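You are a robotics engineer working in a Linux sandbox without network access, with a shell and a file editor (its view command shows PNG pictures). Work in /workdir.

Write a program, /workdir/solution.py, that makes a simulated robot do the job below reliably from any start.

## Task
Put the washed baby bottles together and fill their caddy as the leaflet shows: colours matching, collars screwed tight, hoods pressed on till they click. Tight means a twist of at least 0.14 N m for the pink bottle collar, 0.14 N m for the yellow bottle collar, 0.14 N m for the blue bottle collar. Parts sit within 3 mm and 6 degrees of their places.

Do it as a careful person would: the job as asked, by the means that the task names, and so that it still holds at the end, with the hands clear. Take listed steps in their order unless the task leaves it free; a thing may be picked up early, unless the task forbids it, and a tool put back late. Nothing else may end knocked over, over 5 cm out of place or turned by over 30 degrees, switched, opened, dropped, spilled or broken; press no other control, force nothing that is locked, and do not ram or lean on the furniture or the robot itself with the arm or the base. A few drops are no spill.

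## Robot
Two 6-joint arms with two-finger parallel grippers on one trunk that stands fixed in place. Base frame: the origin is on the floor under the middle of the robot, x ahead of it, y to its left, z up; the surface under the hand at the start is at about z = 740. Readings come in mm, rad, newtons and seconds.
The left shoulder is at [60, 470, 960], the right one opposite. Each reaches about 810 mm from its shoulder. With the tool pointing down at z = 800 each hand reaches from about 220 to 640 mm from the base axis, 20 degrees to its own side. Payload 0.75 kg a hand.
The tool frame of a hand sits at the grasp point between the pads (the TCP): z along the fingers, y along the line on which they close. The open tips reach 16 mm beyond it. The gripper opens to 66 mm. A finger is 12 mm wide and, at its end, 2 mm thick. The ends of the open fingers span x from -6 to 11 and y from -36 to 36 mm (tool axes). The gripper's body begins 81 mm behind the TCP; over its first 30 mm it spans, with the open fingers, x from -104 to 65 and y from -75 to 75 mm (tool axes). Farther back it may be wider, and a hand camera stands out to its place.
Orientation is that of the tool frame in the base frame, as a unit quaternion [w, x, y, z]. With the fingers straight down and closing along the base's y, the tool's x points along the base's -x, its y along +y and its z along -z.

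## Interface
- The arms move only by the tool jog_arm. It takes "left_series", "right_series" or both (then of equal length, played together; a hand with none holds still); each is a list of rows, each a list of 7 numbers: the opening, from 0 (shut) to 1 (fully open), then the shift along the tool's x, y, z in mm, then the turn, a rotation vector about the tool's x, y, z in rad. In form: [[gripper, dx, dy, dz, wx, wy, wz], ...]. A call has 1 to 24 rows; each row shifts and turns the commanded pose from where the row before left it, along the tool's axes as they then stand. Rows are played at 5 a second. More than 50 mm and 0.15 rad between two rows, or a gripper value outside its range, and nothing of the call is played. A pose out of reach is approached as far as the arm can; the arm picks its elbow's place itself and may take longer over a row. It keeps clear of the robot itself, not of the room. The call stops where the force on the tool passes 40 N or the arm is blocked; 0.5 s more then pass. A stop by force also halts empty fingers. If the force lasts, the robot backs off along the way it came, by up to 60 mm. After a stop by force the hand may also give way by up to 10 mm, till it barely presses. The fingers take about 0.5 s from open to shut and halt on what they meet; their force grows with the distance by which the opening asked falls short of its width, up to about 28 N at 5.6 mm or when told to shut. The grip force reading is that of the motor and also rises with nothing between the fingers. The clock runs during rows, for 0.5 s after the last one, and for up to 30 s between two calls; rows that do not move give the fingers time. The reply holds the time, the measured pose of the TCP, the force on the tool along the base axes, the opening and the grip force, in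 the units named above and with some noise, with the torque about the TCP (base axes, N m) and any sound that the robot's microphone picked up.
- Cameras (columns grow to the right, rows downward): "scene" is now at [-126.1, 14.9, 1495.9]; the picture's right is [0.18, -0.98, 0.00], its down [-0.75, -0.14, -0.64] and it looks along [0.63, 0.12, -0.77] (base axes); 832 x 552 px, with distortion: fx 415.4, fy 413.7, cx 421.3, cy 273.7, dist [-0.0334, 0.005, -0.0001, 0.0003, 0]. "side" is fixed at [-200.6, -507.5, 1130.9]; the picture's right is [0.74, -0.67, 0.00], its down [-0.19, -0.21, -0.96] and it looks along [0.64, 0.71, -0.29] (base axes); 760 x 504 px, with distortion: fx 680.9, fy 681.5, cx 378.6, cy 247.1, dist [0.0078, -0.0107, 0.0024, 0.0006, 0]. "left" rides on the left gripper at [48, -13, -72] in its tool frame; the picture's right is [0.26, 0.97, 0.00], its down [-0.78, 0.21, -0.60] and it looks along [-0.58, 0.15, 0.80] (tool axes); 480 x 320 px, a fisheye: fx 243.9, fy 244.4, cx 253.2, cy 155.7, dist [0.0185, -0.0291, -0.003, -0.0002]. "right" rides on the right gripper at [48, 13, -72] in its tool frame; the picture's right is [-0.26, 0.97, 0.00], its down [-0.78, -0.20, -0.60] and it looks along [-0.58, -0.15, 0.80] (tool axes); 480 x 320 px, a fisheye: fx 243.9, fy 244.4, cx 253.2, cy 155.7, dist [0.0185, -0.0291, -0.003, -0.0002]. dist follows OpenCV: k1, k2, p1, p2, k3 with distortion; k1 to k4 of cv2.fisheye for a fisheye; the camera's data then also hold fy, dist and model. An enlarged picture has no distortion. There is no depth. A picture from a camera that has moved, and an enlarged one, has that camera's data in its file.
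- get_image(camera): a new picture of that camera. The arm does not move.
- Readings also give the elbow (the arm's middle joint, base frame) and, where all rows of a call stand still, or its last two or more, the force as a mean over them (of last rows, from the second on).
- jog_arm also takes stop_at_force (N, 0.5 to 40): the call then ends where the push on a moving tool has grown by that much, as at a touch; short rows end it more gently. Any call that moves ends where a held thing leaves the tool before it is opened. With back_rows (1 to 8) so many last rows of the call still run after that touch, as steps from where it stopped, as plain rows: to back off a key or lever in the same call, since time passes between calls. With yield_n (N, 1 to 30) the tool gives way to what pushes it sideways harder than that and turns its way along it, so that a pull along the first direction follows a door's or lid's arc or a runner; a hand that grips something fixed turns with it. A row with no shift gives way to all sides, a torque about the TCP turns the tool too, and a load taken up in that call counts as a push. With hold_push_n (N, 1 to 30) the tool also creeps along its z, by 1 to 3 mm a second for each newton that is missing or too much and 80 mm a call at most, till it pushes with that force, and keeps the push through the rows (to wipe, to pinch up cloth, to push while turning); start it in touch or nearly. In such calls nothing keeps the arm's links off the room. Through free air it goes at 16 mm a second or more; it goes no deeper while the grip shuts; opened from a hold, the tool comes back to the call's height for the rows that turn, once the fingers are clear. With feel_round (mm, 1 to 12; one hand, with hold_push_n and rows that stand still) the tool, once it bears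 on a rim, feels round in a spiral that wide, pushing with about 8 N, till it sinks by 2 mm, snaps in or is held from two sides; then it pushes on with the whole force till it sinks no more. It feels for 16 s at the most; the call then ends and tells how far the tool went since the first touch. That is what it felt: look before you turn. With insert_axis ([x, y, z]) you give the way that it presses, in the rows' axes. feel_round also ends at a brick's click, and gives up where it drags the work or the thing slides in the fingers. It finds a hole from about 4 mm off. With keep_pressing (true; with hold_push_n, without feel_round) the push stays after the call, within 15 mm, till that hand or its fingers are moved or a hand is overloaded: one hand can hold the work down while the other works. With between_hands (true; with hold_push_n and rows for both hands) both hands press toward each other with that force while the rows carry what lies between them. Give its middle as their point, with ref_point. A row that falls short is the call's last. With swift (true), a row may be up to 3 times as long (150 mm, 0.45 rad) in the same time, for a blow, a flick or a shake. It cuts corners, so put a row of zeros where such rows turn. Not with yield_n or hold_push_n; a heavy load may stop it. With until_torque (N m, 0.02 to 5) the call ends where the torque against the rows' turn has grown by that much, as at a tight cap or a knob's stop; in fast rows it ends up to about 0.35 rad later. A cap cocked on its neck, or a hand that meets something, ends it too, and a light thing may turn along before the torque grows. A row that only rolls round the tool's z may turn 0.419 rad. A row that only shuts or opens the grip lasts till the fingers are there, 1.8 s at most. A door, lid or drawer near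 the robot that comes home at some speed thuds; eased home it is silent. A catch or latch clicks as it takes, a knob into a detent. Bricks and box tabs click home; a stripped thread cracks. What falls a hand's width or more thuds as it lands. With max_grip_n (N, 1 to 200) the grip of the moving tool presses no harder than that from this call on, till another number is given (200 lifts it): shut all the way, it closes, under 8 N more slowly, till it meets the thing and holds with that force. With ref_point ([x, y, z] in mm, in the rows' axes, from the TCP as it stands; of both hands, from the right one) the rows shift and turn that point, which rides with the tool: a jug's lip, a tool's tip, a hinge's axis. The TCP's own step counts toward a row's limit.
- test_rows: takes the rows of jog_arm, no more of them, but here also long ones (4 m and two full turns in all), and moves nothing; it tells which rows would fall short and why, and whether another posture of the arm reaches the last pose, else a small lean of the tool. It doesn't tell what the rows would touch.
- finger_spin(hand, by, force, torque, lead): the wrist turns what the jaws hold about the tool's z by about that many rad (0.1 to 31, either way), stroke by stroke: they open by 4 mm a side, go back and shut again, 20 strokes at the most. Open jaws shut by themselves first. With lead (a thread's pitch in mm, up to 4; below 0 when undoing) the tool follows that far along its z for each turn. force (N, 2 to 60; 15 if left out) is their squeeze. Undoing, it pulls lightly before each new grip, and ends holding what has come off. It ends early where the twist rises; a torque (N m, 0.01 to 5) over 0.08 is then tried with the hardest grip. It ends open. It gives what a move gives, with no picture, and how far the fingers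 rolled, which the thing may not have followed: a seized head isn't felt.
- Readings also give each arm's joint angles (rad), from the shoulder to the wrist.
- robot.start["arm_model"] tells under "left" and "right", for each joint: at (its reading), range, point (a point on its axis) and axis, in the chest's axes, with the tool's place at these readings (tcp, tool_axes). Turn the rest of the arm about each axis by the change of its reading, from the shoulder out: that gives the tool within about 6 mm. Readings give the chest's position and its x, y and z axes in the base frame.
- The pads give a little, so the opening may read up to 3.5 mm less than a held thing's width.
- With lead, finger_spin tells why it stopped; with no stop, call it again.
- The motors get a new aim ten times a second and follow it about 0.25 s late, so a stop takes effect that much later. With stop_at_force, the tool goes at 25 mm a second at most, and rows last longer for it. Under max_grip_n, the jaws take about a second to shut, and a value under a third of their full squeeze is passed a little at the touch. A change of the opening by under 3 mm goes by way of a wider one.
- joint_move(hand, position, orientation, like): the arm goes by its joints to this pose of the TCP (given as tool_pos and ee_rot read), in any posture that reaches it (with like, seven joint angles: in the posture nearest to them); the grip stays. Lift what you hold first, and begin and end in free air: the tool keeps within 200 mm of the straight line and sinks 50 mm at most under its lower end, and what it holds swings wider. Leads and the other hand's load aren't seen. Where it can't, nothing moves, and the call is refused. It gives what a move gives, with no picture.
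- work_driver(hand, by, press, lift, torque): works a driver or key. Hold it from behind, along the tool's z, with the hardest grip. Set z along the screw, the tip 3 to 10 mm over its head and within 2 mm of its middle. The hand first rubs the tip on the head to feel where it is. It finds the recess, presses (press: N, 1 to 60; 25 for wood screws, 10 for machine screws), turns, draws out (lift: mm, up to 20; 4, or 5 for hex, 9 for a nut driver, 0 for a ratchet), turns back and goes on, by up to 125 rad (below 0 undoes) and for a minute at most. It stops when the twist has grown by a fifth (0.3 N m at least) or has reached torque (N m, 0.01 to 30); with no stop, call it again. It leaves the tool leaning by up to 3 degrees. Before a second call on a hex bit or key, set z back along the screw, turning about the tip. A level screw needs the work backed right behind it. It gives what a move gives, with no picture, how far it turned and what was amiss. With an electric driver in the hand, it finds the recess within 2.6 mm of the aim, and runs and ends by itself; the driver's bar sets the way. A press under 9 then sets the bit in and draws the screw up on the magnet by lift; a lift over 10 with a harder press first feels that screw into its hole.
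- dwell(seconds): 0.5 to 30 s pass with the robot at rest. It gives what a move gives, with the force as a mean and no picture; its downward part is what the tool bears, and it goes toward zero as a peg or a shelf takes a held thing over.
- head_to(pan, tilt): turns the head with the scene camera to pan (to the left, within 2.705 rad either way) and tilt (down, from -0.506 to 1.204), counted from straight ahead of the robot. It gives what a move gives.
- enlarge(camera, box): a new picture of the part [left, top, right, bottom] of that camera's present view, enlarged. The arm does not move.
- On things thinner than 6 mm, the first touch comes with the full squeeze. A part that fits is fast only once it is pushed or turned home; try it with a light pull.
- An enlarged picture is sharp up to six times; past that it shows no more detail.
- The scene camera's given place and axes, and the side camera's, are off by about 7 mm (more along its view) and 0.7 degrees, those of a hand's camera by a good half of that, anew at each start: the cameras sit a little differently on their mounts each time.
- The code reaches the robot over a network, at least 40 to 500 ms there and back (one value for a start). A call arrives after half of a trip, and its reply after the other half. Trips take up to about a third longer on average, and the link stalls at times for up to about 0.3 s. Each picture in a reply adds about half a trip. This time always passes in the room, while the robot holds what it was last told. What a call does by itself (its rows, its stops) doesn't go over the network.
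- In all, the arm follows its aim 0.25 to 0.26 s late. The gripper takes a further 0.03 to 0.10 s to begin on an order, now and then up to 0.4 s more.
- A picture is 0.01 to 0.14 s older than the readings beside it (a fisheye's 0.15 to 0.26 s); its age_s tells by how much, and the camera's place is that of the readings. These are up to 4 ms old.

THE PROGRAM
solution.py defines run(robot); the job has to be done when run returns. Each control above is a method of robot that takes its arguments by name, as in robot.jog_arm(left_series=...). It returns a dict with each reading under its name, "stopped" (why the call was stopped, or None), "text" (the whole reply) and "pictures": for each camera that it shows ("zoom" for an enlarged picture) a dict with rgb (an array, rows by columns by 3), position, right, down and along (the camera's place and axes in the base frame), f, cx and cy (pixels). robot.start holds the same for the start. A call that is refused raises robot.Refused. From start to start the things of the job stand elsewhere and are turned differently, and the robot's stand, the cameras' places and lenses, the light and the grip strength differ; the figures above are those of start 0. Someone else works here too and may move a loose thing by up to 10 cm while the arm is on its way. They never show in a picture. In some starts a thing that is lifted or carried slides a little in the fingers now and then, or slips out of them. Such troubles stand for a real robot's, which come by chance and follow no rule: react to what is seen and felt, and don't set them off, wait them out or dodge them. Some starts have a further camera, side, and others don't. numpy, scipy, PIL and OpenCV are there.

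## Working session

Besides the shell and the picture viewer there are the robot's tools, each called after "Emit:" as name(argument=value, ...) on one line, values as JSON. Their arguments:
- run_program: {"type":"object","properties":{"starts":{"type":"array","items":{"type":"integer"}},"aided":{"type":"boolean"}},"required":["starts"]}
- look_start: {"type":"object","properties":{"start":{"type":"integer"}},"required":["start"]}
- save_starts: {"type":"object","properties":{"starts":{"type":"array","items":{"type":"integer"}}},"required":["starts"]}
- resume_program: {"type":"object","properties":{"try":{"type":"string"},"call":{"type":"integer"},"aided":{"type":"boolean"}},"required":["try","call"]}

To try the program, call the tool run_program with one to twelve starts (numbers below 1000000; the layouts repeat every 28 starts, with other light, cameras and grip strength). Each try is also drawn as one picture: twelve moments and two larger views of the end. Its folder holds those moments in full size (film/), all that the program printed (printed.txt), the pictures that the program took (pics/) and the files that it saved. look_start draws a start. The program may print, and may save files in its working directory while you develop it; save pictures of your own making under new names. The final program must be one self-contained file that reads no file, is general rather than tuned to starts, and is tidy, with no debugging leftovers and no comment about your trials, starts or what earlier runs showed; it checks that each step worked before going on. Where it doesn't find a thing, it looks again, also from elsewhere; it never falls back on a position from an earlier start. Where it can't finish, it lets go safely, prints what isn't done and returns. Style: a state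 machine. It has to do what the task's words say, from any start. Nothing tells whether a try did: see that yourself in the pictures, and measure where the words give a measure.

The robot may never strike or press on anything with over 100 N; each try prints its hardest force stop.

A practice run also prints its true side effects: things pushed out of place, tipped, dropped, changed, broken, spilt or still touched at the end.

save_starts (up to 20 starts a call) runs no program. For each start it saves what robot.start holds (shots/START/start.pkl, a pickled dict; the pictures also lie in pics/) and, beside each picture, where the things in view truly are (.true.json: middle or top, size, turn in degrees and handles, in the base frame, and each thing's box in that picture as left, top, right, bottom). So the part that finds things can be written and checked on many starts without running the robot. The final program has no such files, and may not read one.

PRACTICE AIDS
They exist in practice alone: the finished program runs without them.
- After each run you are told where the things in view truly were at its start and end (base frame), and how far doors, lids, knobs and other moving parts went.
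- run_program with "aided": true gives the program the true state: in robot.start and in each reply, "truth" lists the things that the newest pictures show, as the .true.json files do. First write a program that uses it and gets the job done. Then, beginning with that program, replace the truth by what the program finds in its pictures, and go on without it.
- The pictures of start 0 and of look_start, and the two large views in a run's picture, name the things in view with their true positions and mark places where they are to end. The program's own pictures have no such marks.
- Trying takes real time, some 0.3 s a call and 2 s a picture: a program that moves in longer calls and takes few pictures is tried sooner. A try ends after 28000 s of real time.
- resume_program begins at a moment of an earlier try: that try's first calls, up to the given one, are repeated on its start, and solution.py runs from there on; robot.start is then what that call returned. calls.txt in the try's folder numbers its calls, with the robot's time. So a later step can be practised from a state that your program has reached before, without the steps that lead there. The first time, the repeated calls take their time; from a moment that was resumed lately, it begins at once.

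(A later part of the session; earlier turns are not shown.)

Emit:
run_program(starts=[18,19,23,8], aided=true)

```text
start 18: the program ran to its end; ended at 312 s after 180 calls; force stops 0; side effects: none; picture: runs/018_start18/film.png
truly, at the start (base frame, mm): pink baby bottle middle [407.0, 496.0, 800.0], turned 68.0 degrees; bottle teat middle [387.0, 299.0, 760.0], turned 120.0 degrees; yellow baby bottle middle [486.0, 464.0, 800.0], turned 138.0 degrees; bottle teat middle [387.0, 231.0, 760.0], turned 97.0 degrees; blue baby bottle middle [328.0, 527.0, 800.0], turned -152.0 degrees; bottle teat middle [362.0, 164.0, 760.0], turned 120.0 degrees; teat brush middle [463.0, 407.0, 805.0], turned 68.0 degrees; pink bottle collar middle [531.0, -37.0, 751.0], turned 101.0 degrees; pink bottle hood middle [464.0, -145.0, 762.0], turned 63.0 degrees; yellow bottle collar middle [292.0, -31.0, 751.0], turned 112.0 degrees; yellow bottle hood middle [636.0, -13.0, 762.0], turned 90.0 degrees; blue bottle collar middle [390.0, 16.0, 751.0], turned 55.0 degrees; blue bottle hood middle [316.0, -111.0, 762.0], turned 75.0 degrees; bottle drying board middle [400.0, 477.0, 765.0], turned -112.0 degrees; baby bottle caddy middle [495.0, 175.0, 760.0], turned -90.0 degrees; baby bottle leaflet middle [736.0, 268.0, 873.0], turned -86.0 degrees
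truly, at the end (base frame, mm): pink baby bottle middle [494.0, 280.0, 801.0], turned 63.0 degrees; bottle teat middle [387.0, 299.0, 760.0], turned 120.0 degrees; yellow baby bottle middle [486.0, 464.0, 800.0], turned 138.0 degrees; bottle teat middle [387.0, 231.0, 760.0], turned 97.0 degrees; blue baby bottle middle [328.0, 527.0, 800.0], turned -152.0 degrees; bottle teat middle [493.0, 280.0, 870.0], turned 113.0 degrees; teat brush middle [463.0, 407.0, 805.0], turned 68.0 degrees; pink bottle collar middle [494.0, 280.0, 854.0], turned -156.0 degrees; pink bottle hood middle [464.0, -145.0, 762.0], turned 63.0 degrees; yellow bottle collar middle [292.0, -31.0, 751.0], turned 112.0 degrees; yellow bottle hood middle [636.0, -13.0, 762.0], turned 90.0 degrees; blue bottle collar middle [390.0, 16.0, 751.0], turned 55.0 degrees; blue bottle hood middle [316.0, -111.0, 762.0], turned 75.0 degrees; juicer lid middle [350.0, -355.0, 782.0], turned 90.0 degrees; bottle drying board middle [400.0, 477.0, 765.0], turned -112.0 degrees; juicer motor middle [470.0, -525.0, 802.0], turned -90.0 degrees

start 19: the program ran to its end; ended at 332 s after 171 calls; force stops 0; side effects: none; picture: runs/018_start19/film.png
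truly, at the start (base frame, mm): pink baby bottle middle [506.0, 432.0, 800.0], turned 92.0 degrees; bottle teat middle [314.0, 277.0, 760.0], turned 81.0 degrees; yellow baby bottle middle [591.0, 435.0, 800.0], turned 162.0 degrees; bottle teat middle [412.0, 282.0, 760.0], turned 71.0 degrees; blue baby bottle middle [422.0, 428.0, 800.0], turned -128.0 degrees; bottle teat middle [304.0, 191.0, 760.0], turned 116.0 degrees; teat brush middle [594.0, 373.0, 805.0], turned 92.0 degrees; pink bottle collar middle [645.0, -41.0, 751.0], turned 53.0 degrees; pink bottle hood middle [528.0, -61.0, 762.0], turned 83.0 degrees; yellow bottle collar middle [332.0, -4.0, 751.0], turned 80.0 degrees; yellow bottle hood middle [624.0, -156.0, 762.0], turned 66.0 degrees; blue bottle collar middle [434.0, -36.0, 751.0], turned 98.0 degrees; blue bottle hood middle [298.0, -74.0, 762.0], turned 99.0 degrees; bottle drying board middle [507.0, 412.0, 765.0], turned -88.0 degrees; baby bottle caddy middle [495.0, 175.0, 760.0], turned -90.0 degrees; juicer lid middle [350.0, -355.0, 782.0], turned 90.0 degrees
truly, at the end (base frame, mm): pink baby bottle middle [506.0, 432.0, 800.0], turned 92.0 degrees; bottle teat middle [314.0, 277.0, 760.0], turned 81.0 degrees; yellow baby bottle middle [494.0, 196.0, 801.0], turned -161.0 degrees; bottle teat middle [412.0, 282.0, 760.0], turned 71.0 degrees; blue baby bottle middle [422.0, 428.0, 800.0], turned -128.0 degrees; bottle teat middle [494.0, 195.0, 870.0], turned 19.0 degrees; teat brush middle [594.0, 373.0, 805.0], turned 92.0 degrees; pink bottle collar middle [645.0, -41.0, 751.0], turned 53.0 degrees; pink bottle hood middle [528.0, -61.0, 762.0], turned 83.0 degrees; yellow bottle collar middle [494.0, 196.0, 854.0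], turned 97.0 degrees; yellow bottle hood middle [624.0, -156.0, 762.0], turned 66.0 degrees; blue bottle collar middle [434.0, -36.0, 751.0], turned 98.0 degrees; blue bottle hood middle [297.0, -118.0, 762.0], turned -162.0 degrees; juicer lid middle [350.0, -355.0, 782.0], turned 90.0 degrees; juicer motor middle [470.0, -525.0, 802.0], turned -90.0 degrees; juicer auger middle [400.0, -655.0, 773.0], turned 107.0 degrees

start 23: the program ran to its end; ended at 422 s after 183 calls; force stops 0; side effects: none; picture: runs/018_start23/film.png
truly, at the start (base frame, mm): pink baby bottle middle [442.0, 481.0, 800.0], turned 100.0 degrees; bottle teat middle [383.0, 273.0, 760.0], turned 95.0 degrees; yellow baby bottle middle [525.0, 495.0, 800.0], turned 170.0 degrees; bottle teat middle [361.0, 184.0, 760.0], turned 123.0 degrees; blue baby bottle middle [358.0, 466.0, 800.0], turned -120.0 degrees; bottle teat middle [404.0, 111.0, 760.0], turned 87.0 degrees; teat brush middle [536.0, 434.0, 805.0], turned 100.0 degrees; pink bottle collar middle [566.0, -24.0, 751.0], turned 123.0 degrees; pink bottle hood middle [397.0, -38.0, 762.0], turned 101.0 degrees; yellow bottle collar middle [303.0, 44.0, 751.0], turned 78.0 degrees; yellow bottle hood middle [680.0, -83.0, 762.0], turned 117.0 degrees; blue bottle collar middle [478.0, -23.0, 751.0], turned 100.0 degrees; blue bottle hood middle [356.0, -123.0, 762.0], turned 74.0 degrees; baby bottle caddy middle [495.0, 175.0, 760.0], turned -90.0 degrees; bottle drying board middle [445.0, 461.0, 765.0], turned -80.0 degrees; juicer lid middle [350.0, -355.0, 782.0], turned 90.0 degrees
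truly, at the end (base frame, mm): pink baby bottle middle [442.0, 481.0, 800.0], turned 100.0 degrees; bottle teat middle [383.0, 273.0, 760.0], turned 95.0 degrees; yellow baby bottle middle [525.0, 495.0, 800.0], turned 170.0 degrees; bottle teat middle [495.0, 112.0, 870.0], turned 16.0 degrees; blue baby bottle middle [494.0, 111.0, 801.0], turned 153.0 degrees; bottle teat middle [404.0, 111.0, 760.0], turned 87.0 degrees; teat brush middle [536.0, 434.0, 805.0], turned 100.0 degrees; pink bottle collar middle [566.0, -24.0, 751.0], turned 123.0 degrees; pink bottle hood middle [397.0, -38.0, 762.0], turned 101.0 degrees; yellow bottle collar middle [303.0, 44.0, 751.0], turned 78.0 degrees; yellow bottle hood middle [680.0, -83.0, 762.0], turned 117.0 degrees; blue bottle collar middle [494.0, 111.0, 854.0], turned 122.0 degrees; blue bottle hood middle [356.0, -123.0, 762.0], turned 74.0 degrees; juicer lid middle [350.0, -355.0, 782.0], turned 90.0 degrees; bottle drying board middle [445.0, 461.0, 765.0], turned -80.0 degrees; juicer motor middle [470.0, -525.0, 802.0], turned -90.0 degrees

start 8: the program ran to its end; ended at 329 s after 152 calls; force stops 0; side effects: none; picture: runs/018_start8/film.png
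truly, at the start (base frame, mm): pink baby bottle middle [506.0, 477.0, 800.0], turned 64.0 degrees; bottle teat middle [314.0, 289.0, 760.0], turned 71.0 degrees; yellow baby bottle middle [582.0, 439.0, 800.0], turned 134.0 degrees; bottle teat middle [324.0, 206.0, 760.0], turned 99.0 degrees; blue baby bottle middle [429.0, 514.0, 800.0], turned -156.0 degrees; bottle teat middle [408.0, 137.0, 760.0], turned 84.0 degrees; teat brush middle [555.0, 384.0, 805.0], turned 64.0 degrees; pink bottle collar middle [581.0, 10.0, 751.0], turned 108.0 degrees; pink bottle hood middle [436.0, -154.0, 762.0], turned 96.0 degrees; yellow bottle collar middle [348.0, -51.0, 751.0], turned 98.0 degrees; yellow bottle hood middle [562.0, -134.0, 762.0], turned 72.0 degrees; blue bottle collar middle [325.0, 42.0, 751.0], turned 103.0 degrees; blue bottle hood middle [363.0, -168.0, 762.0], turned 124.0 degrees; baby bottle caddy middle [495.0, 175.0, 760.0], turned -90.0 degrees; bottle drying board middle [497.0, 459.0, 765.0], turned -116.0 degrees
truly, at the end (base frame, mm): pink baby bottle middle [506.0, 477.0, 800.0], turned 64.0 degrees; bottle teat middle [492.0, 111.0, 870.0], turned 11.0 degrees; yellow baby bottle middle [582.0, 439.0, 800.0], turned 134.0 degrees; bottle teat middle [324.0, 206.0, 760.0], turned 99.0 degrees; blue baby bottle middle [492.0, 110.0, 801.0], turned -106.0 degrees; bottle teat middle [408.0, 137.0, 760.0], turned 84.0 degrees; teat brush middle [555.0, 384.0, 805.0], turned 64.0 degrees; pink bottle collar middle [581.0, 10.0, 751.0], turned 108.0 degrees; pink bottle hood middle [436.0, -154.0, 762.0], turned 96.0 degrees; yellow bottle collar middle [348.0, -51.0, 751.0], turned 98.0 degrees; yellow bottle hood middle [562.0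, -134.0, 762.0], turned 72.0 degrees; blue bottle collar middle [492.0, 110.0, 854.0], turned 156.0 degrees; blue bottle hood middle [363.0, -168.0, 762.0], turned 124.0 degrees; juicer lid middle [350.0, -355.0, 782.0], turned 90.0 degrees; juicer motor middle [470.0, -525.0, 802.0], turned -90.0 degrees; bottle drying board middle [497.0, 459.0, 765.0], turned -116.0 degrees
```

```bash
cd /workdir; for s in 18 19 23 8; do echo "--- $s"; grep -E '^[A-Z_]+:|Traceback|Error|refit|dropped|turned|yaws|heard' runs/018_start$s/log.txt | sed -E 's/^ +//; s/truth caddy.*tilt/tilt/; s/err.*yaws//' | cut -c1-150; done
```

```text
--- 18
PICK: the pink collar is not where it was
PICK: the pink collar is not where it was
refit 0.533678756476684
turned truth rel 255.0 b 87.0 4 z 846.0
turned 12.18 0.03 [ -0.8  -7.  122.8]
tilt 0 vs 1 ', [91.0, -14.0])
collar at 98.7 [-0.1  0.  98.2] turned grip 36.0 [-0.2 -1.4  2.1]
turned truth rel 319.0 b 80.0 0 z 845.0
turned 7.79 0.04 [  1.2  -1.5 129.2]
tilt 0 vs 1 ', [80.0, 39.0])
collar at 96.1 [-0.   0.2 95.8] turned grip 36.4 [ 1. -0.  2.]
turned truth rel 192.0 b 70.0 0 z 843.0
turned 2.39 0.05 [  1.1  -1.6 128.8]
turned truth rel 193.0 b 69.0 1 z 843.0
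turned bear [  4.2  -0.8 126.9]
turned truth rel 142.0 b 63.0 1 z 843.0
turned twist 0.68 -0.01 [  1.2  -1.4 126.6] stopped in row 12 (left hand): the torque grew by the amount asked; the commanded pose is now the measured
tilt 0 vs 1 ', [63.0, -156.0])
--- 19
turned truth rel 11.0 b -49.0 1 z 847.0
turned 12.18 0.04 [  0.8  -1.6 118.4]
tilt 0 vs 0 ', [-48.0, -38.0])
collar at 98.7 [-0.   0.1 98.3] turned grip 35.6 [ 1.2 -1.8  1.3]
turned truth rel 75.0 b -63.0 0 z 844.0
turned 7.84 0.02 [  1.6  -1.3 128.4]
tilt 0 vs 1 ', [-63.0, 12.0])
collar at 96.2 [-0.2  0.1 96.6] turned grip 35.6 [ 1.3 -1.6  0.2]
turned truth rel 298.0 b -65.0 1 z 843.0
turned 2.44 0.05 [  0.4  -1.6 127.9]
turned truth rel 296.0 b -64.0 2 z 843.0
turned bear [  2.6  -1.9 127.6]
turned truth rel 258.0 b -152.0 0 z 843.0
turned twist 2.02 0.22 [  2.5  -0.2 126.4] None
tilt 0 vs 1 ', [-152.0, 105.0])
collar at 94.7 [-0.1  0.2 94.5] turned grip 35.4 [ 0.9 -1.8  1.8]
turned truth rel 258.0 b -152.0 4 z 842.0
turned bear [  6.1  -7.6 127.5]
turned truth rel 257.0 b -160.0 1 z 843.0
turned twist -2.51 -0.04 [  2.8  -6.  126.5] stopped in row 4 (left hand): the torque grew by the amount asked; the commanded pose is now the measured
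tilt 0 vs 1 ', [-161.0, 97.0])
--- 23
turned truth rel 85.0 b -102.0 0 z 847.0
turned 12.18 0.02 [  0.7  -0.3 116.7]
tilt 0 vs 1 ', [-103.0, -18.0])
collar at 98.7 [ 0.   0.  98.6] turned grip 35.5 [-1.2  0.1  2.6]
turned truth rel 141.0 b -109.0 1 z 844.0
turned 7.84 0.02 [ -0.2  -1.1 130.3]
tilt 0 vs 1 ', [-109.0, 32.0])
collar at 96.1 [-0.2  0.  96.4] turned grip 36.3 [-1.3  0.4  0.8]
turned truth rel 14.0 b -121.0 0 z 843.0
turned 2.44 0.08 [  0.2  -1.6 127.9]
turned truth rel 14.0 b -121.0 1 z 843.0
turned bear [  2.4  -2.2 127.6]
turned truth rel 329.0 b 158.0 0 z 843.0
turned twist 2.0 0.31 [ -0.9  -1.8 127.6] None
tilt 0 vs 1 ', [158.0, 128.0])
collar at 94.7 [-0.2  0.  95.2] turned grip 35.5 [-1.6 -0.4  2.6]
turned truth rel 330.0 b 158.0 4 z 842.0
turned bear [  3.9  -5.2 129. ]
turned truth rel 330.0 b 153.0 1 z 843.0
turned twist -2.57 -0.01 [  0.5  -2.9 128. ] stopped in row 5 (left hand): the torque grew by the amount asked; the commanded pose is now the measured
tilt 0 vs 1 ', [153.0, 122.0])
--- 8
turned truth rel 31.0 b -62.0 1 z 847.0
turned 12.18 0.04 [ -1.1  -1.6 120.4]
tilt 0 vs 1 ', [-62.0, -31.0])
collar at 98.8 [ 0.1  0.  98.5] turned grip 36.4 [-0.9 -1.4  1.6]
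turned truth rel 86.0 b -65.0 0 z 844.0
turned 7.89 0.03 [  1.3  -0.5 128.7]
tilt 0 vs 1 ', [-65.0, 20.0])
collar at 96.2 [-0.1  0.  96.6] turned grip 35.7 [ 0.1 -1.9  1.7]
turned truth rel 334.0 b -96.0 1 z 843.0
turned 2.48 0.05 [  1.6  -1.5 129.2]
turned truth rel 334.0 b -96.0 2 z 843.0
turned bear [  3.1  -2.2 129.3]
turned truth rel 262.0 b -105.0 0 z 843.0
turned twist 1.17 -0.09 [  2.    0.4 127.7] stopped in row 17 (left hand): the torque grew by the amount asked; the commanded pose is now the measured
tilt 0 vs 0 ', [-106.0, 156.0])
```

```bash
cd /workdir; wc -l src/*.py dev/*.py; cat solution.py
```

```text
   163 src/a_geom.py
   453 src/b_vision.py
    78 src/c_parts.py
   233 src/d_arm.py
   281 src/e_world.py
   202 src/f_moves.py
   333 src/g_job.py
    23 dev/colours.py
    51 dev/fingerfit.py
    63 dev/harness.py
    25 dev/kinfit.py
    28 dev/servo.py
    91 dev/shapefit.py
    34 dev/survey.py
    32 dev/survey_fit.py
     6 dev/truth.py
    82 dev/util.py
  2178 total
import sys; sys.path[:0]=['/workdir/dev']
from harness import *
def run(robot):
    st=start_number(); c=COLOURS[st%3]
    def patch(job):
        job.steps=[('bottle',c),('teat',c),('collar',c)]
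        plain=job.left.push
        def push(*a,**k):
            r=plain(*a,**k)
            T=things(job.link.call('enlarge',camera='scene',box=[330,170,530,300])); T={t['name']:t for t in T}
            b,k=T.get(f'{c} baby bottle'),T.get(f'{c} bottle collar')
            if b and k: print('     turned truth rel',(k['yaw']-b['yaw'])%360,'b',b['yaw'],b['tilt'],'z',k['foot_top_z'][0])
            return r
        job.left.push=push; job.save=False
    import harness; harness.save_job=lambda *a: None
    go(robot,patch=patch)
```

```bash
cd /workdir; cat src/g_job.py
```

```text
from f_moves import *


# ------------------------------------------------------------------- the job

class State(Enum):
    PREPARE = auto()
    CHOOSE = auto()
    FIND = auto()
    PICK = auto()
    FERRY = auto()
    HAND_ACROSS = auto()
    TURN_OVER = auto()
    HAND_BACK = auto()
    PLACE = auto()
    SCREW = auto()
    PRESS = auto()
    RECOVER = auto()
    INSPECT = auto()
    END = auto()


LEAFLET = ('bottle', 'teat', 'collar', 'hood', 'brush')
# Heights of a part's foot over its base, for a first look and for lining up.
APPROACH = {'bottle': (72, 39), 'teat': (147, 110), 'collar': (160, 113), 'hood': (162, 122), 'brush': (75, 38)}
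# Hand poses (x, y, z, yaw, lean, roll) from which each arm first looks over the table.
FIRST_LOOKS = {'right': ((380, -120, 930, 40, 0, 0), (450, -100, 900, 40, 25, 0), (350, -40, 900, 50, 0, -70)),
               'left': ((420, 230, 930, 0, 0, 0), (480, 160, 900, -20, 10, 70), (380, 80, 900, -50, 20, 0))}
WORK_MIDDLE = np.array([480, 130, TABLE])
MEETING_POINT = np.array([330.0, 30, 905])
SIDE_GRIPS = {'bottle': 45.0}
TIGHT = 0.14
WRIST_RANGE = 2.7
MOST_TRIES = 6


class Job:
    """The state machine. Each state is a method that gives the next one; trouble leads to RECOVER."""

    def __init__(self, robot):
        self.link = Link(robot)
        self.world = World(self.link)
        self.mover = Mover(self.world)
        self.left, self.right = self.link.arms['left'], self.link.arms['right']
        self.steps = [(kind, colour) for kind in LEAFLET for colour in (('green',) if kind == 'brush' else COLOURS)]
        self.placed, self.done, self.failures = {}, set(), dict.fromkeys(self.steps, 0)
        self.step = self.part = None
        self.state = State.PREPARE

    def run(self):
        while self.state is not State.END:
            try:
                note('==', self.state.name, self.step)
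                self.state = getattr(self, self.state.name.lower())()
            except Trouble as trouble:
                print(f'{self.state.name}: {trouble}')
                self.state = State.RECOVER

    @property
    def base(self):
        """What the present step's part goes into or onto."""
        kind, colour = self.step
        return self.world.part({'bottle': 'cup', 'brush': 'tube'}.get(kind, 'bottle'), colour)

    # -- states

    def prepare(self):
        self.mover.park(self.right)
        self.mover.park(self.left)
        self.world.turn_head(WORK_MIDDLE)
        self.world.survey()
        for side, looks in FIRST_LOOKS.items():
            arm = self.link.arms[side]
            for look in looks:
                self.mover.travel(arm, Pose(pointing(*np.radians(look[3:])), look[:3]))
                if look is looks[0]:
                    self.world.calibrate_camera(arm)
                self.world.look(arm)
            if arm is self.right:
                self.mover.park(arm)
        return State.CHOOSE

    def choose(self):
        """Take the leaflet's next step, and go on from wherever its part is."""
        due = [step for step in self.steps if step not in self.done and self.failures[step] < MOST_TRIES]
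        if not due:
            return State.INSPECT
        if self.step not in due:
            due = [step for step in due if step[0] == due[0][0]]
            self.step, self.part = min(((step, part) for step in due for part in self.parts_for(step)),
                                       key=lambda pair: (pair[1].place == 'lost', pair[1].pose.p[0]))
        part = self.part
        if part.place == 'lost':
            return State.FIND
        if part.place == 'caddy':
            return State.SCREW if part.kind == 'collar' else State.PRESS
        if part.place != 'hand':
            return State.PICK
        from_above = part.holder.pose.z[2] < -0.4
        if not from_above:
            return State.HAND_BACK if part.upright else State.TURN_OVER
        if not part.upright:
            return State.HAND_ACROSS
        in_line = part.kind == 'brush' or angle_between(part.frame.local.z, -Z) < 0.15
        return State.PLACE if part.holder is self.left and in_line else State.FERRY

    def parts_for(self, step):
        kind, colour = step
        if step in self.placed:
            return [self.placed[step]]
        return [p for p in self.world.all(kind, None if kind == 'teat' else colour) if p not in self.placed.values()]

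    def find(self):
        self.mover.park(self.right)
        self.mover.park(self.left)
        self.world.survey()
        if self.part.place == 'lost':
            raise Trouble(f'the {self.part} is not to be seen')
        return State.CHOOSE

    def pick(self):
        """Pick the part with the left hand from straight above if that can be done, else as best it goes."""
        part, mover = self.part, self.mover
        if part.kind == 'brush':
            plans = [(mover.plan_grasp(self.left, part, (45, 50, 55)), self.left)]
        else:
            plans = [(mover.plan_grasp(self.left, part), self.left)]
            if plans[0][0] is None:
                plans = [(mover.plan_grasp(arm, part, range(0, 66, 5)), arm) for arm in (self.left, self.right)]
        plans = [(*plan, arm) for plan, arm in plans if plan]
        if not plans:
            raise Trouble(f'no hand can get at the {part}')
        worth, *way, arm = max(plans, key=lambda plan: plan[0])
        note('plan', arm.side, round(worth, 1), np.degrees(way[:2]).round(), way[2])
        mover.park(self.right if arm is self.left else self.left)
        mover.pick(arm, part, way)
        return State.CHOOSE

    def ferry(self):
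        """Stand the part on a free spot where the left hand can take it from straight above."""
        part, mover, arm = self.part, self.mover, self.part.holder
        held, points = part.frame.local, mover.outside(arm)
        lean = angle_between(held.z, -Z)
        taker = hand_points(opening_for(part))
        spots = [np.array([x, y, TABLE]) for x in range(300, 421, 20) for y in range(-60, 261, 20)]

        def room_of(spot, yaw):
            take = Pose(pointing(heading(spot, 'left')), spot + Z * 20)
            if self.left.leeway(take) < 0.08:
                return -np.inf
            poses = [holding_at(held, spot + Z * height, yaw, lean) for height in (0, 55)]
            return min(self.world.clearance(take(taker)) - 8,
                       mover.room(arm, [*poses, poses[0].advanced(-70)], points) - 8)

        options = [(cost + norm(spot - part.pose.p) / 100, spot, yaw) for spot in spots
                   for cost, yaw, _ in approaches(arm, spot, span=40)[::2]]
        plan = mover.best(options, room_of)
        if plan is None:
            raise Trouble(f'there is no free spot for the {part}')
        note('spot', plan)
        mover.set_down(arm, plan[1], plan[2], lean)
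        return State.CHOOSE

    def hand_across(self):
        """The right hand takes from the side what the left one holds upside down."""
        part, mover = self.part, self.mover
        height = SIDE_GRIPS[part.kind]
        tool = Pose(pointing(0))
        mover.travel(self.left, tool.shifted(MEETING_POINT - (tool @ part.frame.local)(Z * height)))
        mover.sight(self.left, part)
        mover.take(self.right, part, start=90, grasp=lambda: Pose(
            swing(Z, -part.pose.z) @ pointing(np.pi / 2, np.pi / 2, np.pi), part.pose(Z * height)))
        mover.let_go(self.left)
        self.left.line(self.left.pose.shifted(Z * 75))
        return State.CHOOSE

    def turn_over(self):
        arm = self.right
        arm.line(arm.pose.advanced(-60))
        q = arm.goal.copy()
        q[5] -= np.pi * np.sign(q[5])
        self.mover.travel(arm, arm.pose_at(q), q)
        arm.line(arm.pose.advanced(60))
        self.mover.sight(arm, self.part)
        return State.CHOOSE

    def hand_back(self):
        self.mover.take(self.left, self.part, lambda: grasp_of(self.part, 0.0), start=70)
        self.mover.let_go(self.right)
        self.right.line(self.right.pose.advanced(-90))
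        self.mover.park(self.right)
        self.mover.sight(self.left, self.part)
        return State.CHOOSE

    def place(self):
        """Lower the held part into its cup, or onto its bottle."""
        part, base, arm, mover = self.part, self.base, self.left, self.mover
        high, low = APPROACH[part.kind]
        seat = THREAD_START if part.kind == 'collar' else SEATS[part.kind]
        yaw, lean = heading(base.pose.p, 'left') + (1.6 if part.kind == 'collar' else 0), 0.0

        def over(height, way=None):
            return holding_at(part.frame.local, base.pose(Z * height), *(way or (yaw, lean)))

        def height_now():
            return base.pose.inv()(part.pose.p)[2]

        if part.kind == 'brush':
            lean, points = angle_between(part.frame.local.z, -Z), hand_points(opening_for(part))
            plan = mover.best(approaches(arm, base.pose.p, [np.degrees(lean)]), lambda *way: mover.room(
                arm, [over(0, way), over(low, way), over(high, way), over(0, way).advanced(-60)], points, [base]))
            if plan is None:
                raise Trouble('there is no room at the tube')
            note('plan', plan)
            yaw = plan[1]
        mover.travel(arm, over(high))
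        mover.sight(arm, part)
        mover.line_up(arm, lambda: over(low), Z * 15, part)
        self.link.heard = ''
        for height in sorted({max(low - 17, seat - 1), seat - 1}, reverse=True):
            arm.line(over(height), 16)
            note('height', height, round(height_now(), 1))
            if height_now() > (20 if part.kind == 'brush' and height < 0 else height + 8):
                arm.line(over(low + 12), 40)
                raise Trouble(f'the {part} does not go onto the {base}')
        self.world.shake_caddy()
        part.put('caddy', base.pose @ Pose(None, Z * seat), spreads((0.5, 0.5, 0.5), 0.5), base.frame)
        self.placed[self.step], arm.held = part, None
        if part.kind == 'collar':
            return State.SCREW
        if part.kind == 'hood':
            return State.PRESS
        return self.leave()

    def leave(self):
        """Let go of the part at its place, draw back and see that it sits there."""
        part, arm = self.part, self.left
        arm.set_grip(opening_for(part), rows=4)
        arm.line(arm.pose_at(arm.goal).advanced(-62), 70)
        self.mover.sight(arm, part)
        note('sits', part.frame.local.p.round(1), np.degrees(angle_between(part.frame.local.z, Z)).round(1))
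        self.done.add(self.step)
        return State.CHOOSE

    def over_bottle(self, tips, roll):
        """Joint readings for the left fingertips at a height along the bottle, with the wrist rolled as given."""
        tool = Pose(pointing(heading(self.base.pose.p, 'left')), self.base.pose(Z * (tips + FINGERTIP)))
        return np.r_[self.left.joints_for(tool, self.left.q * [1, 1, 1, 1, 1, 0])[:5], roll]

    def drift(self):
        """A sideways step that brings the left hand back over the bottle while it presses."""
        return np.clip(0.7 * (self.base.pose.p - self.left.pose.p), -3, 3) * [1, 1, 0]

    def ease_off(self):
        """End a push: aim the left hand where it is, over the middle of the bottle."""
        arm = self.left
        arm.swing_to(self.over_bottle(self.base.pose.inv()(arm.pose.p)[2] - FINGERTIP, arm.q[5]))
        self.world.shake_caddy()

    def screw(self):
        """Run the collar down stroke by stroke. Then bear on it, so that the bottle stays put, and twist it tight."""
        part, arm = self.part, self.left
        height = part.frame.local.p[2]
        to_go = 2 * np.pi * (height - SEATS['collar']) / THREAD_PITCH - 0.6
        while to_go > 0.3:
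            roll = min(WRIST_RANGE - arm.q[5], to_go)
            arm.push(5, int(roll / 0.25) + 2, roll, self.drift(), until_torque=0.3)
            note('turned', round(to_go, 2), round(-arm.moment @ arm.reading.z, 2), (arm.pose.p - self.base.pose.p).round(1))
            to_go, height = to_go - roll, height - roll * THREAD_PITCH / (2 * np.pi)
            if to_go > 0.3:
                self.regrip(height)
        for push in (22, 26, 29):
            if arm.q[5] > WRIST_RANGE - 1.2 or arm.width > RING_WIDTH + 3:
                self.regrip(SEATS['collar'])
            arm.push(push, 5, 0.0, self.drift())
            note('turned bear', (arm.pose.p - self.base.pose.p).round(1))
            roll = min(WRIST_RANGE - arm.q[5], 2.3)
            stopped = arm.push(push, 23, roll, self.drift(), until_torque=1.7 * TIGHT)['stopped']
            note('turned twist', arm.q[5].round(2), round(-arm.moment @ arm.reading.z, 2), (arm.pose.p - self.base.pose.p).round(1), stopped)
            if 'torque' in (stopped or ''):
                break
        else:
            raise Trouble(f'the {part} does not get tight')
        self.ease_off()
        part.put('caddy', self.base.pose @ Pose(None, Z * SEATS['collar']), spreads((0.4, 0.4, 3), 2), self.base.frame)
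        return self.leave()

    def regrip(self, height):
        """Roll the wrist back, and take the collar by its upper ring, with the fingertips on the ledge."""
        part, arm = self.part, self.left
        self.ease_off()
        arm.set_grip(58, rows=3)
        arm.follow([self.over_bottle(height + LEDGE + 16, roll) for roll in np.linspace(arm.q[5], -WRIST_RANGE, 40)])
        part.put('caddy', self.base.pose @ Pose(None, Z * height), spreads((0.4, 0.4, 2), 2), self.base.frame)
        self.mover.sight(arm, part)
        ledge = part.frame.local.p[2] + LEDGE
        arm.arrive(arm.pose_at(self.over_bottle(ledge + 2, -WRIST_RANGE)), -Z)
        arm.set_grip(0, rows=4)
        note('collar at', round(height, 1), part.frame.local.p.round(1), 'turned grip', arm.width, (arm.pose.p - self.base.pose(Z * (ledge + FINGERTIP))).round(1))

    def press(self):
        """Press the hood on till it clicks."""
        part, arm = self.part, self.left
        for push in (6, 10, 15):
            if 'snap' not in self.link.heard:
                arm.push(push, 8, 0.0, self.drift())
        if not arm.aim_known:
            self.ease_off()
        if 'snap' not in self.link.heard:
            raise Trouble(f'the {part} does not click')
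        self.world.shake_caddy()
        part.put('caddy', self.base.pose @ Pose(None, Z * SEATS['hood']), spreads((0.4, 0.4, 3), 2), self.base.frame)
        return self.leave()

    def recover(self):
        self.failures[self.step] += 1
        if self.failures[self.step] > 3 or self.part.place == 'caddy':
            return State.END
        for arm in self.link.arms.values():
            if arm.held and arm.width < GRIPS[arm.held.kind].width - 12:
                note('dropped')
                return State.END
            if arm.pose.p[2] < 860:
                arm.line(arm.pose.advanced(-50))
        return State.CHOOSE

    def inspect(self):
        self.mover.park(self.left)
        return State.END


def run(robot):
    Job(robot).run()
```

```bash
cd /workdir; cat src/f_moves.py
```

```text
from e_world import *


# ------------------------------------------------------- moving and gripping

# Where the fingertips end along a part (as a rule, at full stretch, upside down), its width there, the squeeze.
Grip = namedtuple('Grip', 'tips far_tips inverted_tips width squeeze')
GRIPS = {'bottle': Grip(64.0, 64.0, 26.0, 52.0, 200), 'teat': Grip(10.5, 10.5, 16.0, 27.0, 14),
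         'collar': Grip(3.5, 5.0, 14.0, 47.0, 200), 'hood': Grip(14.0, 22.0, 22.0, 44.0, 200),
         'brush': Grip(39.0, 39.0, 39.0, 13.0, 200)}
FINGERTIP = 17.0
AMPLE_ROOM = 12.0


def grasp_of(part, yaw, lean=0.0, far=False):
    """The tool pose that takes a standing part from above; if it is far, with the ends of the fingers."""
    grip = GRIPS[part.kind]
    up, tips = (part.pose.z, grip.far_tips if far else grip.tips) if part.upright else (-part.pose.z, grip.inverted_tips)
    depth = 10.0 if far else 6.0
    pads = part.pose(Z * tips) + up * ((FINGERTIP - depth) * np.cos(lean) + 7.7 * np.sin(lean))
    return Pose(swing(Z, up) @ pointing(yaw, lean), pads).advanced(-depth)


def holding_at(held, place, yaw, lean=0.0):
    """The tool pose that has a part, held as `held` in tool axes, stand upright with its foot at a place."""
    tool = Pose(pointing(yaw, lean))
    part = tool @ held
    return tool.turned(swing(part.z, Z), part.p).shifted(place - part.p)


def opening_for(part):
    return min(GRIPS[part.kind].width + 17, FULL_OPENING)


def approaches(arm, point, leans=(0,), span=100):
    """Ways to come at a point, as (cost, yaw, lean)."""
    natural = heading(point, arm.side)
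    return [(2 * abs(off) + 10 * lean, natural + off, lean)
            for lean in np.radians(leans) for off in np.radians(np.arange(-span, span + 1, 10))]


class Mover:
    """Safe travel, picking up and setting down."""

    def __init__(self, world):
        self.world, self.link = world, world.link

    # -- planning

    def outside(self, arm):
        """Points on a hand and on what it holds, in tool axes."""
        points = hand_points(max(arm.width, arm.grip * FULL_OPENING))
        return points if arm.held is None else np.vstack([points, arm.held.frame.local(arm.held.points)])

    def room(self, arm, poses, points, ignore=()):
        """The room round a hand at some poses; below 0 if one is out of reach or too low."""
        room = np.inf
        for pose in poses:
            room = min(room, 250 * arm.leeway(pose), pose(PALM_POINTS)[:, 2].min() - TABLE)
            if room < 0:
                return room
        return min(room, *(self.world.clearance(pose(points), ignore) for pose in poses))

    @staticmethod
    def best(options, room_of):
        """Of options (cost, ...), the one with most room for its cost: (worth, ...), or None if none has room."""
        best = None
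        for cost, *option in sorted(options, key=lambda option: option[0]):
            if best and AMPLE_ROOM - cost <= best[0]:
                break
            room = min(room_of(*option), AMPLE_ROOM)
            if room > 1 and (best is None or room - cost > best[0]):
                best = (room - cost, *option)
        return best

    def plan_grasp(self, arm, part, leans=(0,)):
        points = hand_points(opening_for(part))
        ignore = [part] + [f for f in self.world.fixtures if f.frame.parent is part.frame]

        def room_of(*way):
            grasp = grasp_of(part, *way)
            poses = [grasp, grasp.advanced(-32), grasp.advanced(-75), grasp.shifted(Z * 60)]
            return self.room(arm, poses, points, ignore)

        return self.best([(cost + 2 * far, yaw, lean, far) for cost, yaw, lean in approaches(arm, part.pose.p, leans)
                          for far in ((False, True) if lean > 0.6 else (False,))], room_of)

    # -- moving

    def travel(self, arm, pose, q=None):
        """Go through free air, in an arc as high as need be."""
        q = arm.joints_for(pose) if q is None else q
        if joint_margin(q) < 0:
            raise Trouble(f'the {arm.side} hand cannot reach {np.round(pose.p)}')
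        if not arm.aim_known:
            arm.swing_to(arm.q)
        start, points = arm.goal, self.outside(arm)
        length = max(norm(arm.pose_at(start).p - pose.p) / 36, np.abs(q - start).max() / 0.1,
                     norm(arm.pose_at(start).offset_to(pose)[3:]) / 0.1)
        shares = eased(int(length) + 3)

        def room_at(joints):
            spots = arm.pose_at(joints)(points)
            return min(self.world.clearance(spots), spots[:, 2].min() - TABLE)

        enough, paths = min(room_at(start) - 3, room_at(q) - 3, 25), []
        for arc in (0, 0.06, 0.12, 0.2, 0.3, 0.42):
            path = [start + s * (q - start) - arc * np.sin(np.pi * s) ** 0.7 * np.eye(6)[1] for s in shares[:-1]] + [q]
            paths.append((min(map(room_at, path)), path))
            if paths[-1][0] > enough:
                break
        room, path = max(paths, key=lambda found: found[0])
        if room < min(enough, 3):
            raise Trouble(f'the {arm.side} hand has no free way to {np.round(pose.p)}')
        arm.forget_play(np.exp(-length / 8))
        arm.bias = np.zeros(3)
        arm.follow(path)
        if np.abs(arm.q - q).max() > 0.2:
            arm.swing_to(q)

    def park(self, arm):
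        pose = Pose(pointing(0), SHOULDER[arm.side] * [1, 0.93, 1] + [210, 0, 50])
        if norm(arm.pose.p - pose.p) > 40:
            self.travel(arm, pose)

    def sight(self, arm, part):
        """Look, and insist on seeing a part where it is thought to be."""
        if part.place == 'hand':
            part.loosen((1.0, 0.3, 1.0), (0.7, 1.5, 0.7))
        elif part.place != 'caddy':
            part.loosen((1.5, 1.5, 0))
        view = self.world.view(arm.side)
        self.world.observe(view)
        if part.holder is arm and part.match < 0.6:
            note('refit', part.match)
            self.world.find_in_hand(view, part)
        if part.match < 0.4:
            if part.place == 'table':
                part.place = 'lost'
                self.world.search([view])
            raise Trouble(f'the {part} is not where it was')

    def line_up(self, arm, target, back, part, tolerance=1.0):
        """Creep onto a pose and look, till it is met. `target` gives the pose from what is known by then."""
        for slack in (1.0, 1.2, 1.5, 1.8, 2.2):
            point = np.zeros(3) if arm.held is None else arm.held.frame.local.p
            arm.creep(target(), back, point)
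            self.sight(arm, part)
            miss = target()(point) - arm.pose(point)
            note('miss', miss.round(1), np.degrees(angle_between(target().z, arm.pose.z)).round(1))
            if norm(np.cross(miss, unit(back))) < slack * tolerance and angle_between(target().z, arm.pose.z) < 0.03:
                return

    # -- gripping

    def take(self, arm, part, grasp, start=75):
        """Come at a part along the tool, looking on the way, and grip it. `grasp` gives the tool's pose."""
        grip = GRIPS[part.kind]
        arm.grip = opening_for(part) / FULL_OPENING
        self.travel(arm, grasp().advanced(-start))
        self.sight(arm, part)
        arm.line(grasp().advanced(-40))
        self.sight(arm, part)
        self.line_up(arm, grasp, -15 * grasp().z, part, 1.8)
        if (grasp().p - arm.pose.p) @ grasp().z > 2:
            arm.arrive(grasp(), grasp().z)
        arm.set_grip(0, rows=5, max_grip_n=grip.squeeze)
        if not grip.width - 9 < arm.width < grip.width + 3:
            width = arm.width
            arm.set_grip(opening_for(part), rows=4)
            raise Trouble(f'the {arm.side} hand closed to {width} mm on the {part}')
        self.world.leave_fixtures(part)
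        held = arm.pose.inv() @ part.pose
        pads = held(Z * held.inv()(Z * 8)[2])
        part.put('hand', arm.pose @ held.shifted(-Y * pads[1]), spreads((1.5, 0.5, 1.5), (1, 3, 1)), arm)
        arm.held = part

    def pick(self, arm, part, way):
        self.take(arm, part, lambda: grasp_of(part, *way))
        arm.line(arm.pose.shifted(Z * 60), 60)
        self.sight(arm, part)

    def let_go(self, arm, width=None):
        arm.set_grip(width or opening_for(arm.held), rows=4)
        arm.held = None

    def set_down(self, arm, spot, yaw, lean):
        """Stand the held part on the table."""
        part = arm.held

        def over(height):
            return holding_at(part.frame.local, spot + Z * height, yaw, lean)

        self.travel(arm, over(55))
        self.sight(arm, part)
        arm.line(over(12), 70)
        self.sight(arm, part)
        arm.line(over(-1), 14)
        self.let_go(arm)
        part.put('table', Pose(None, [*part.pose.p[:2], TABLE]), spreads((2, 2, 0.3), 0))
        arm.line(arm.pose.advanced(-70), 70)
        self.sight(arm, part)
```

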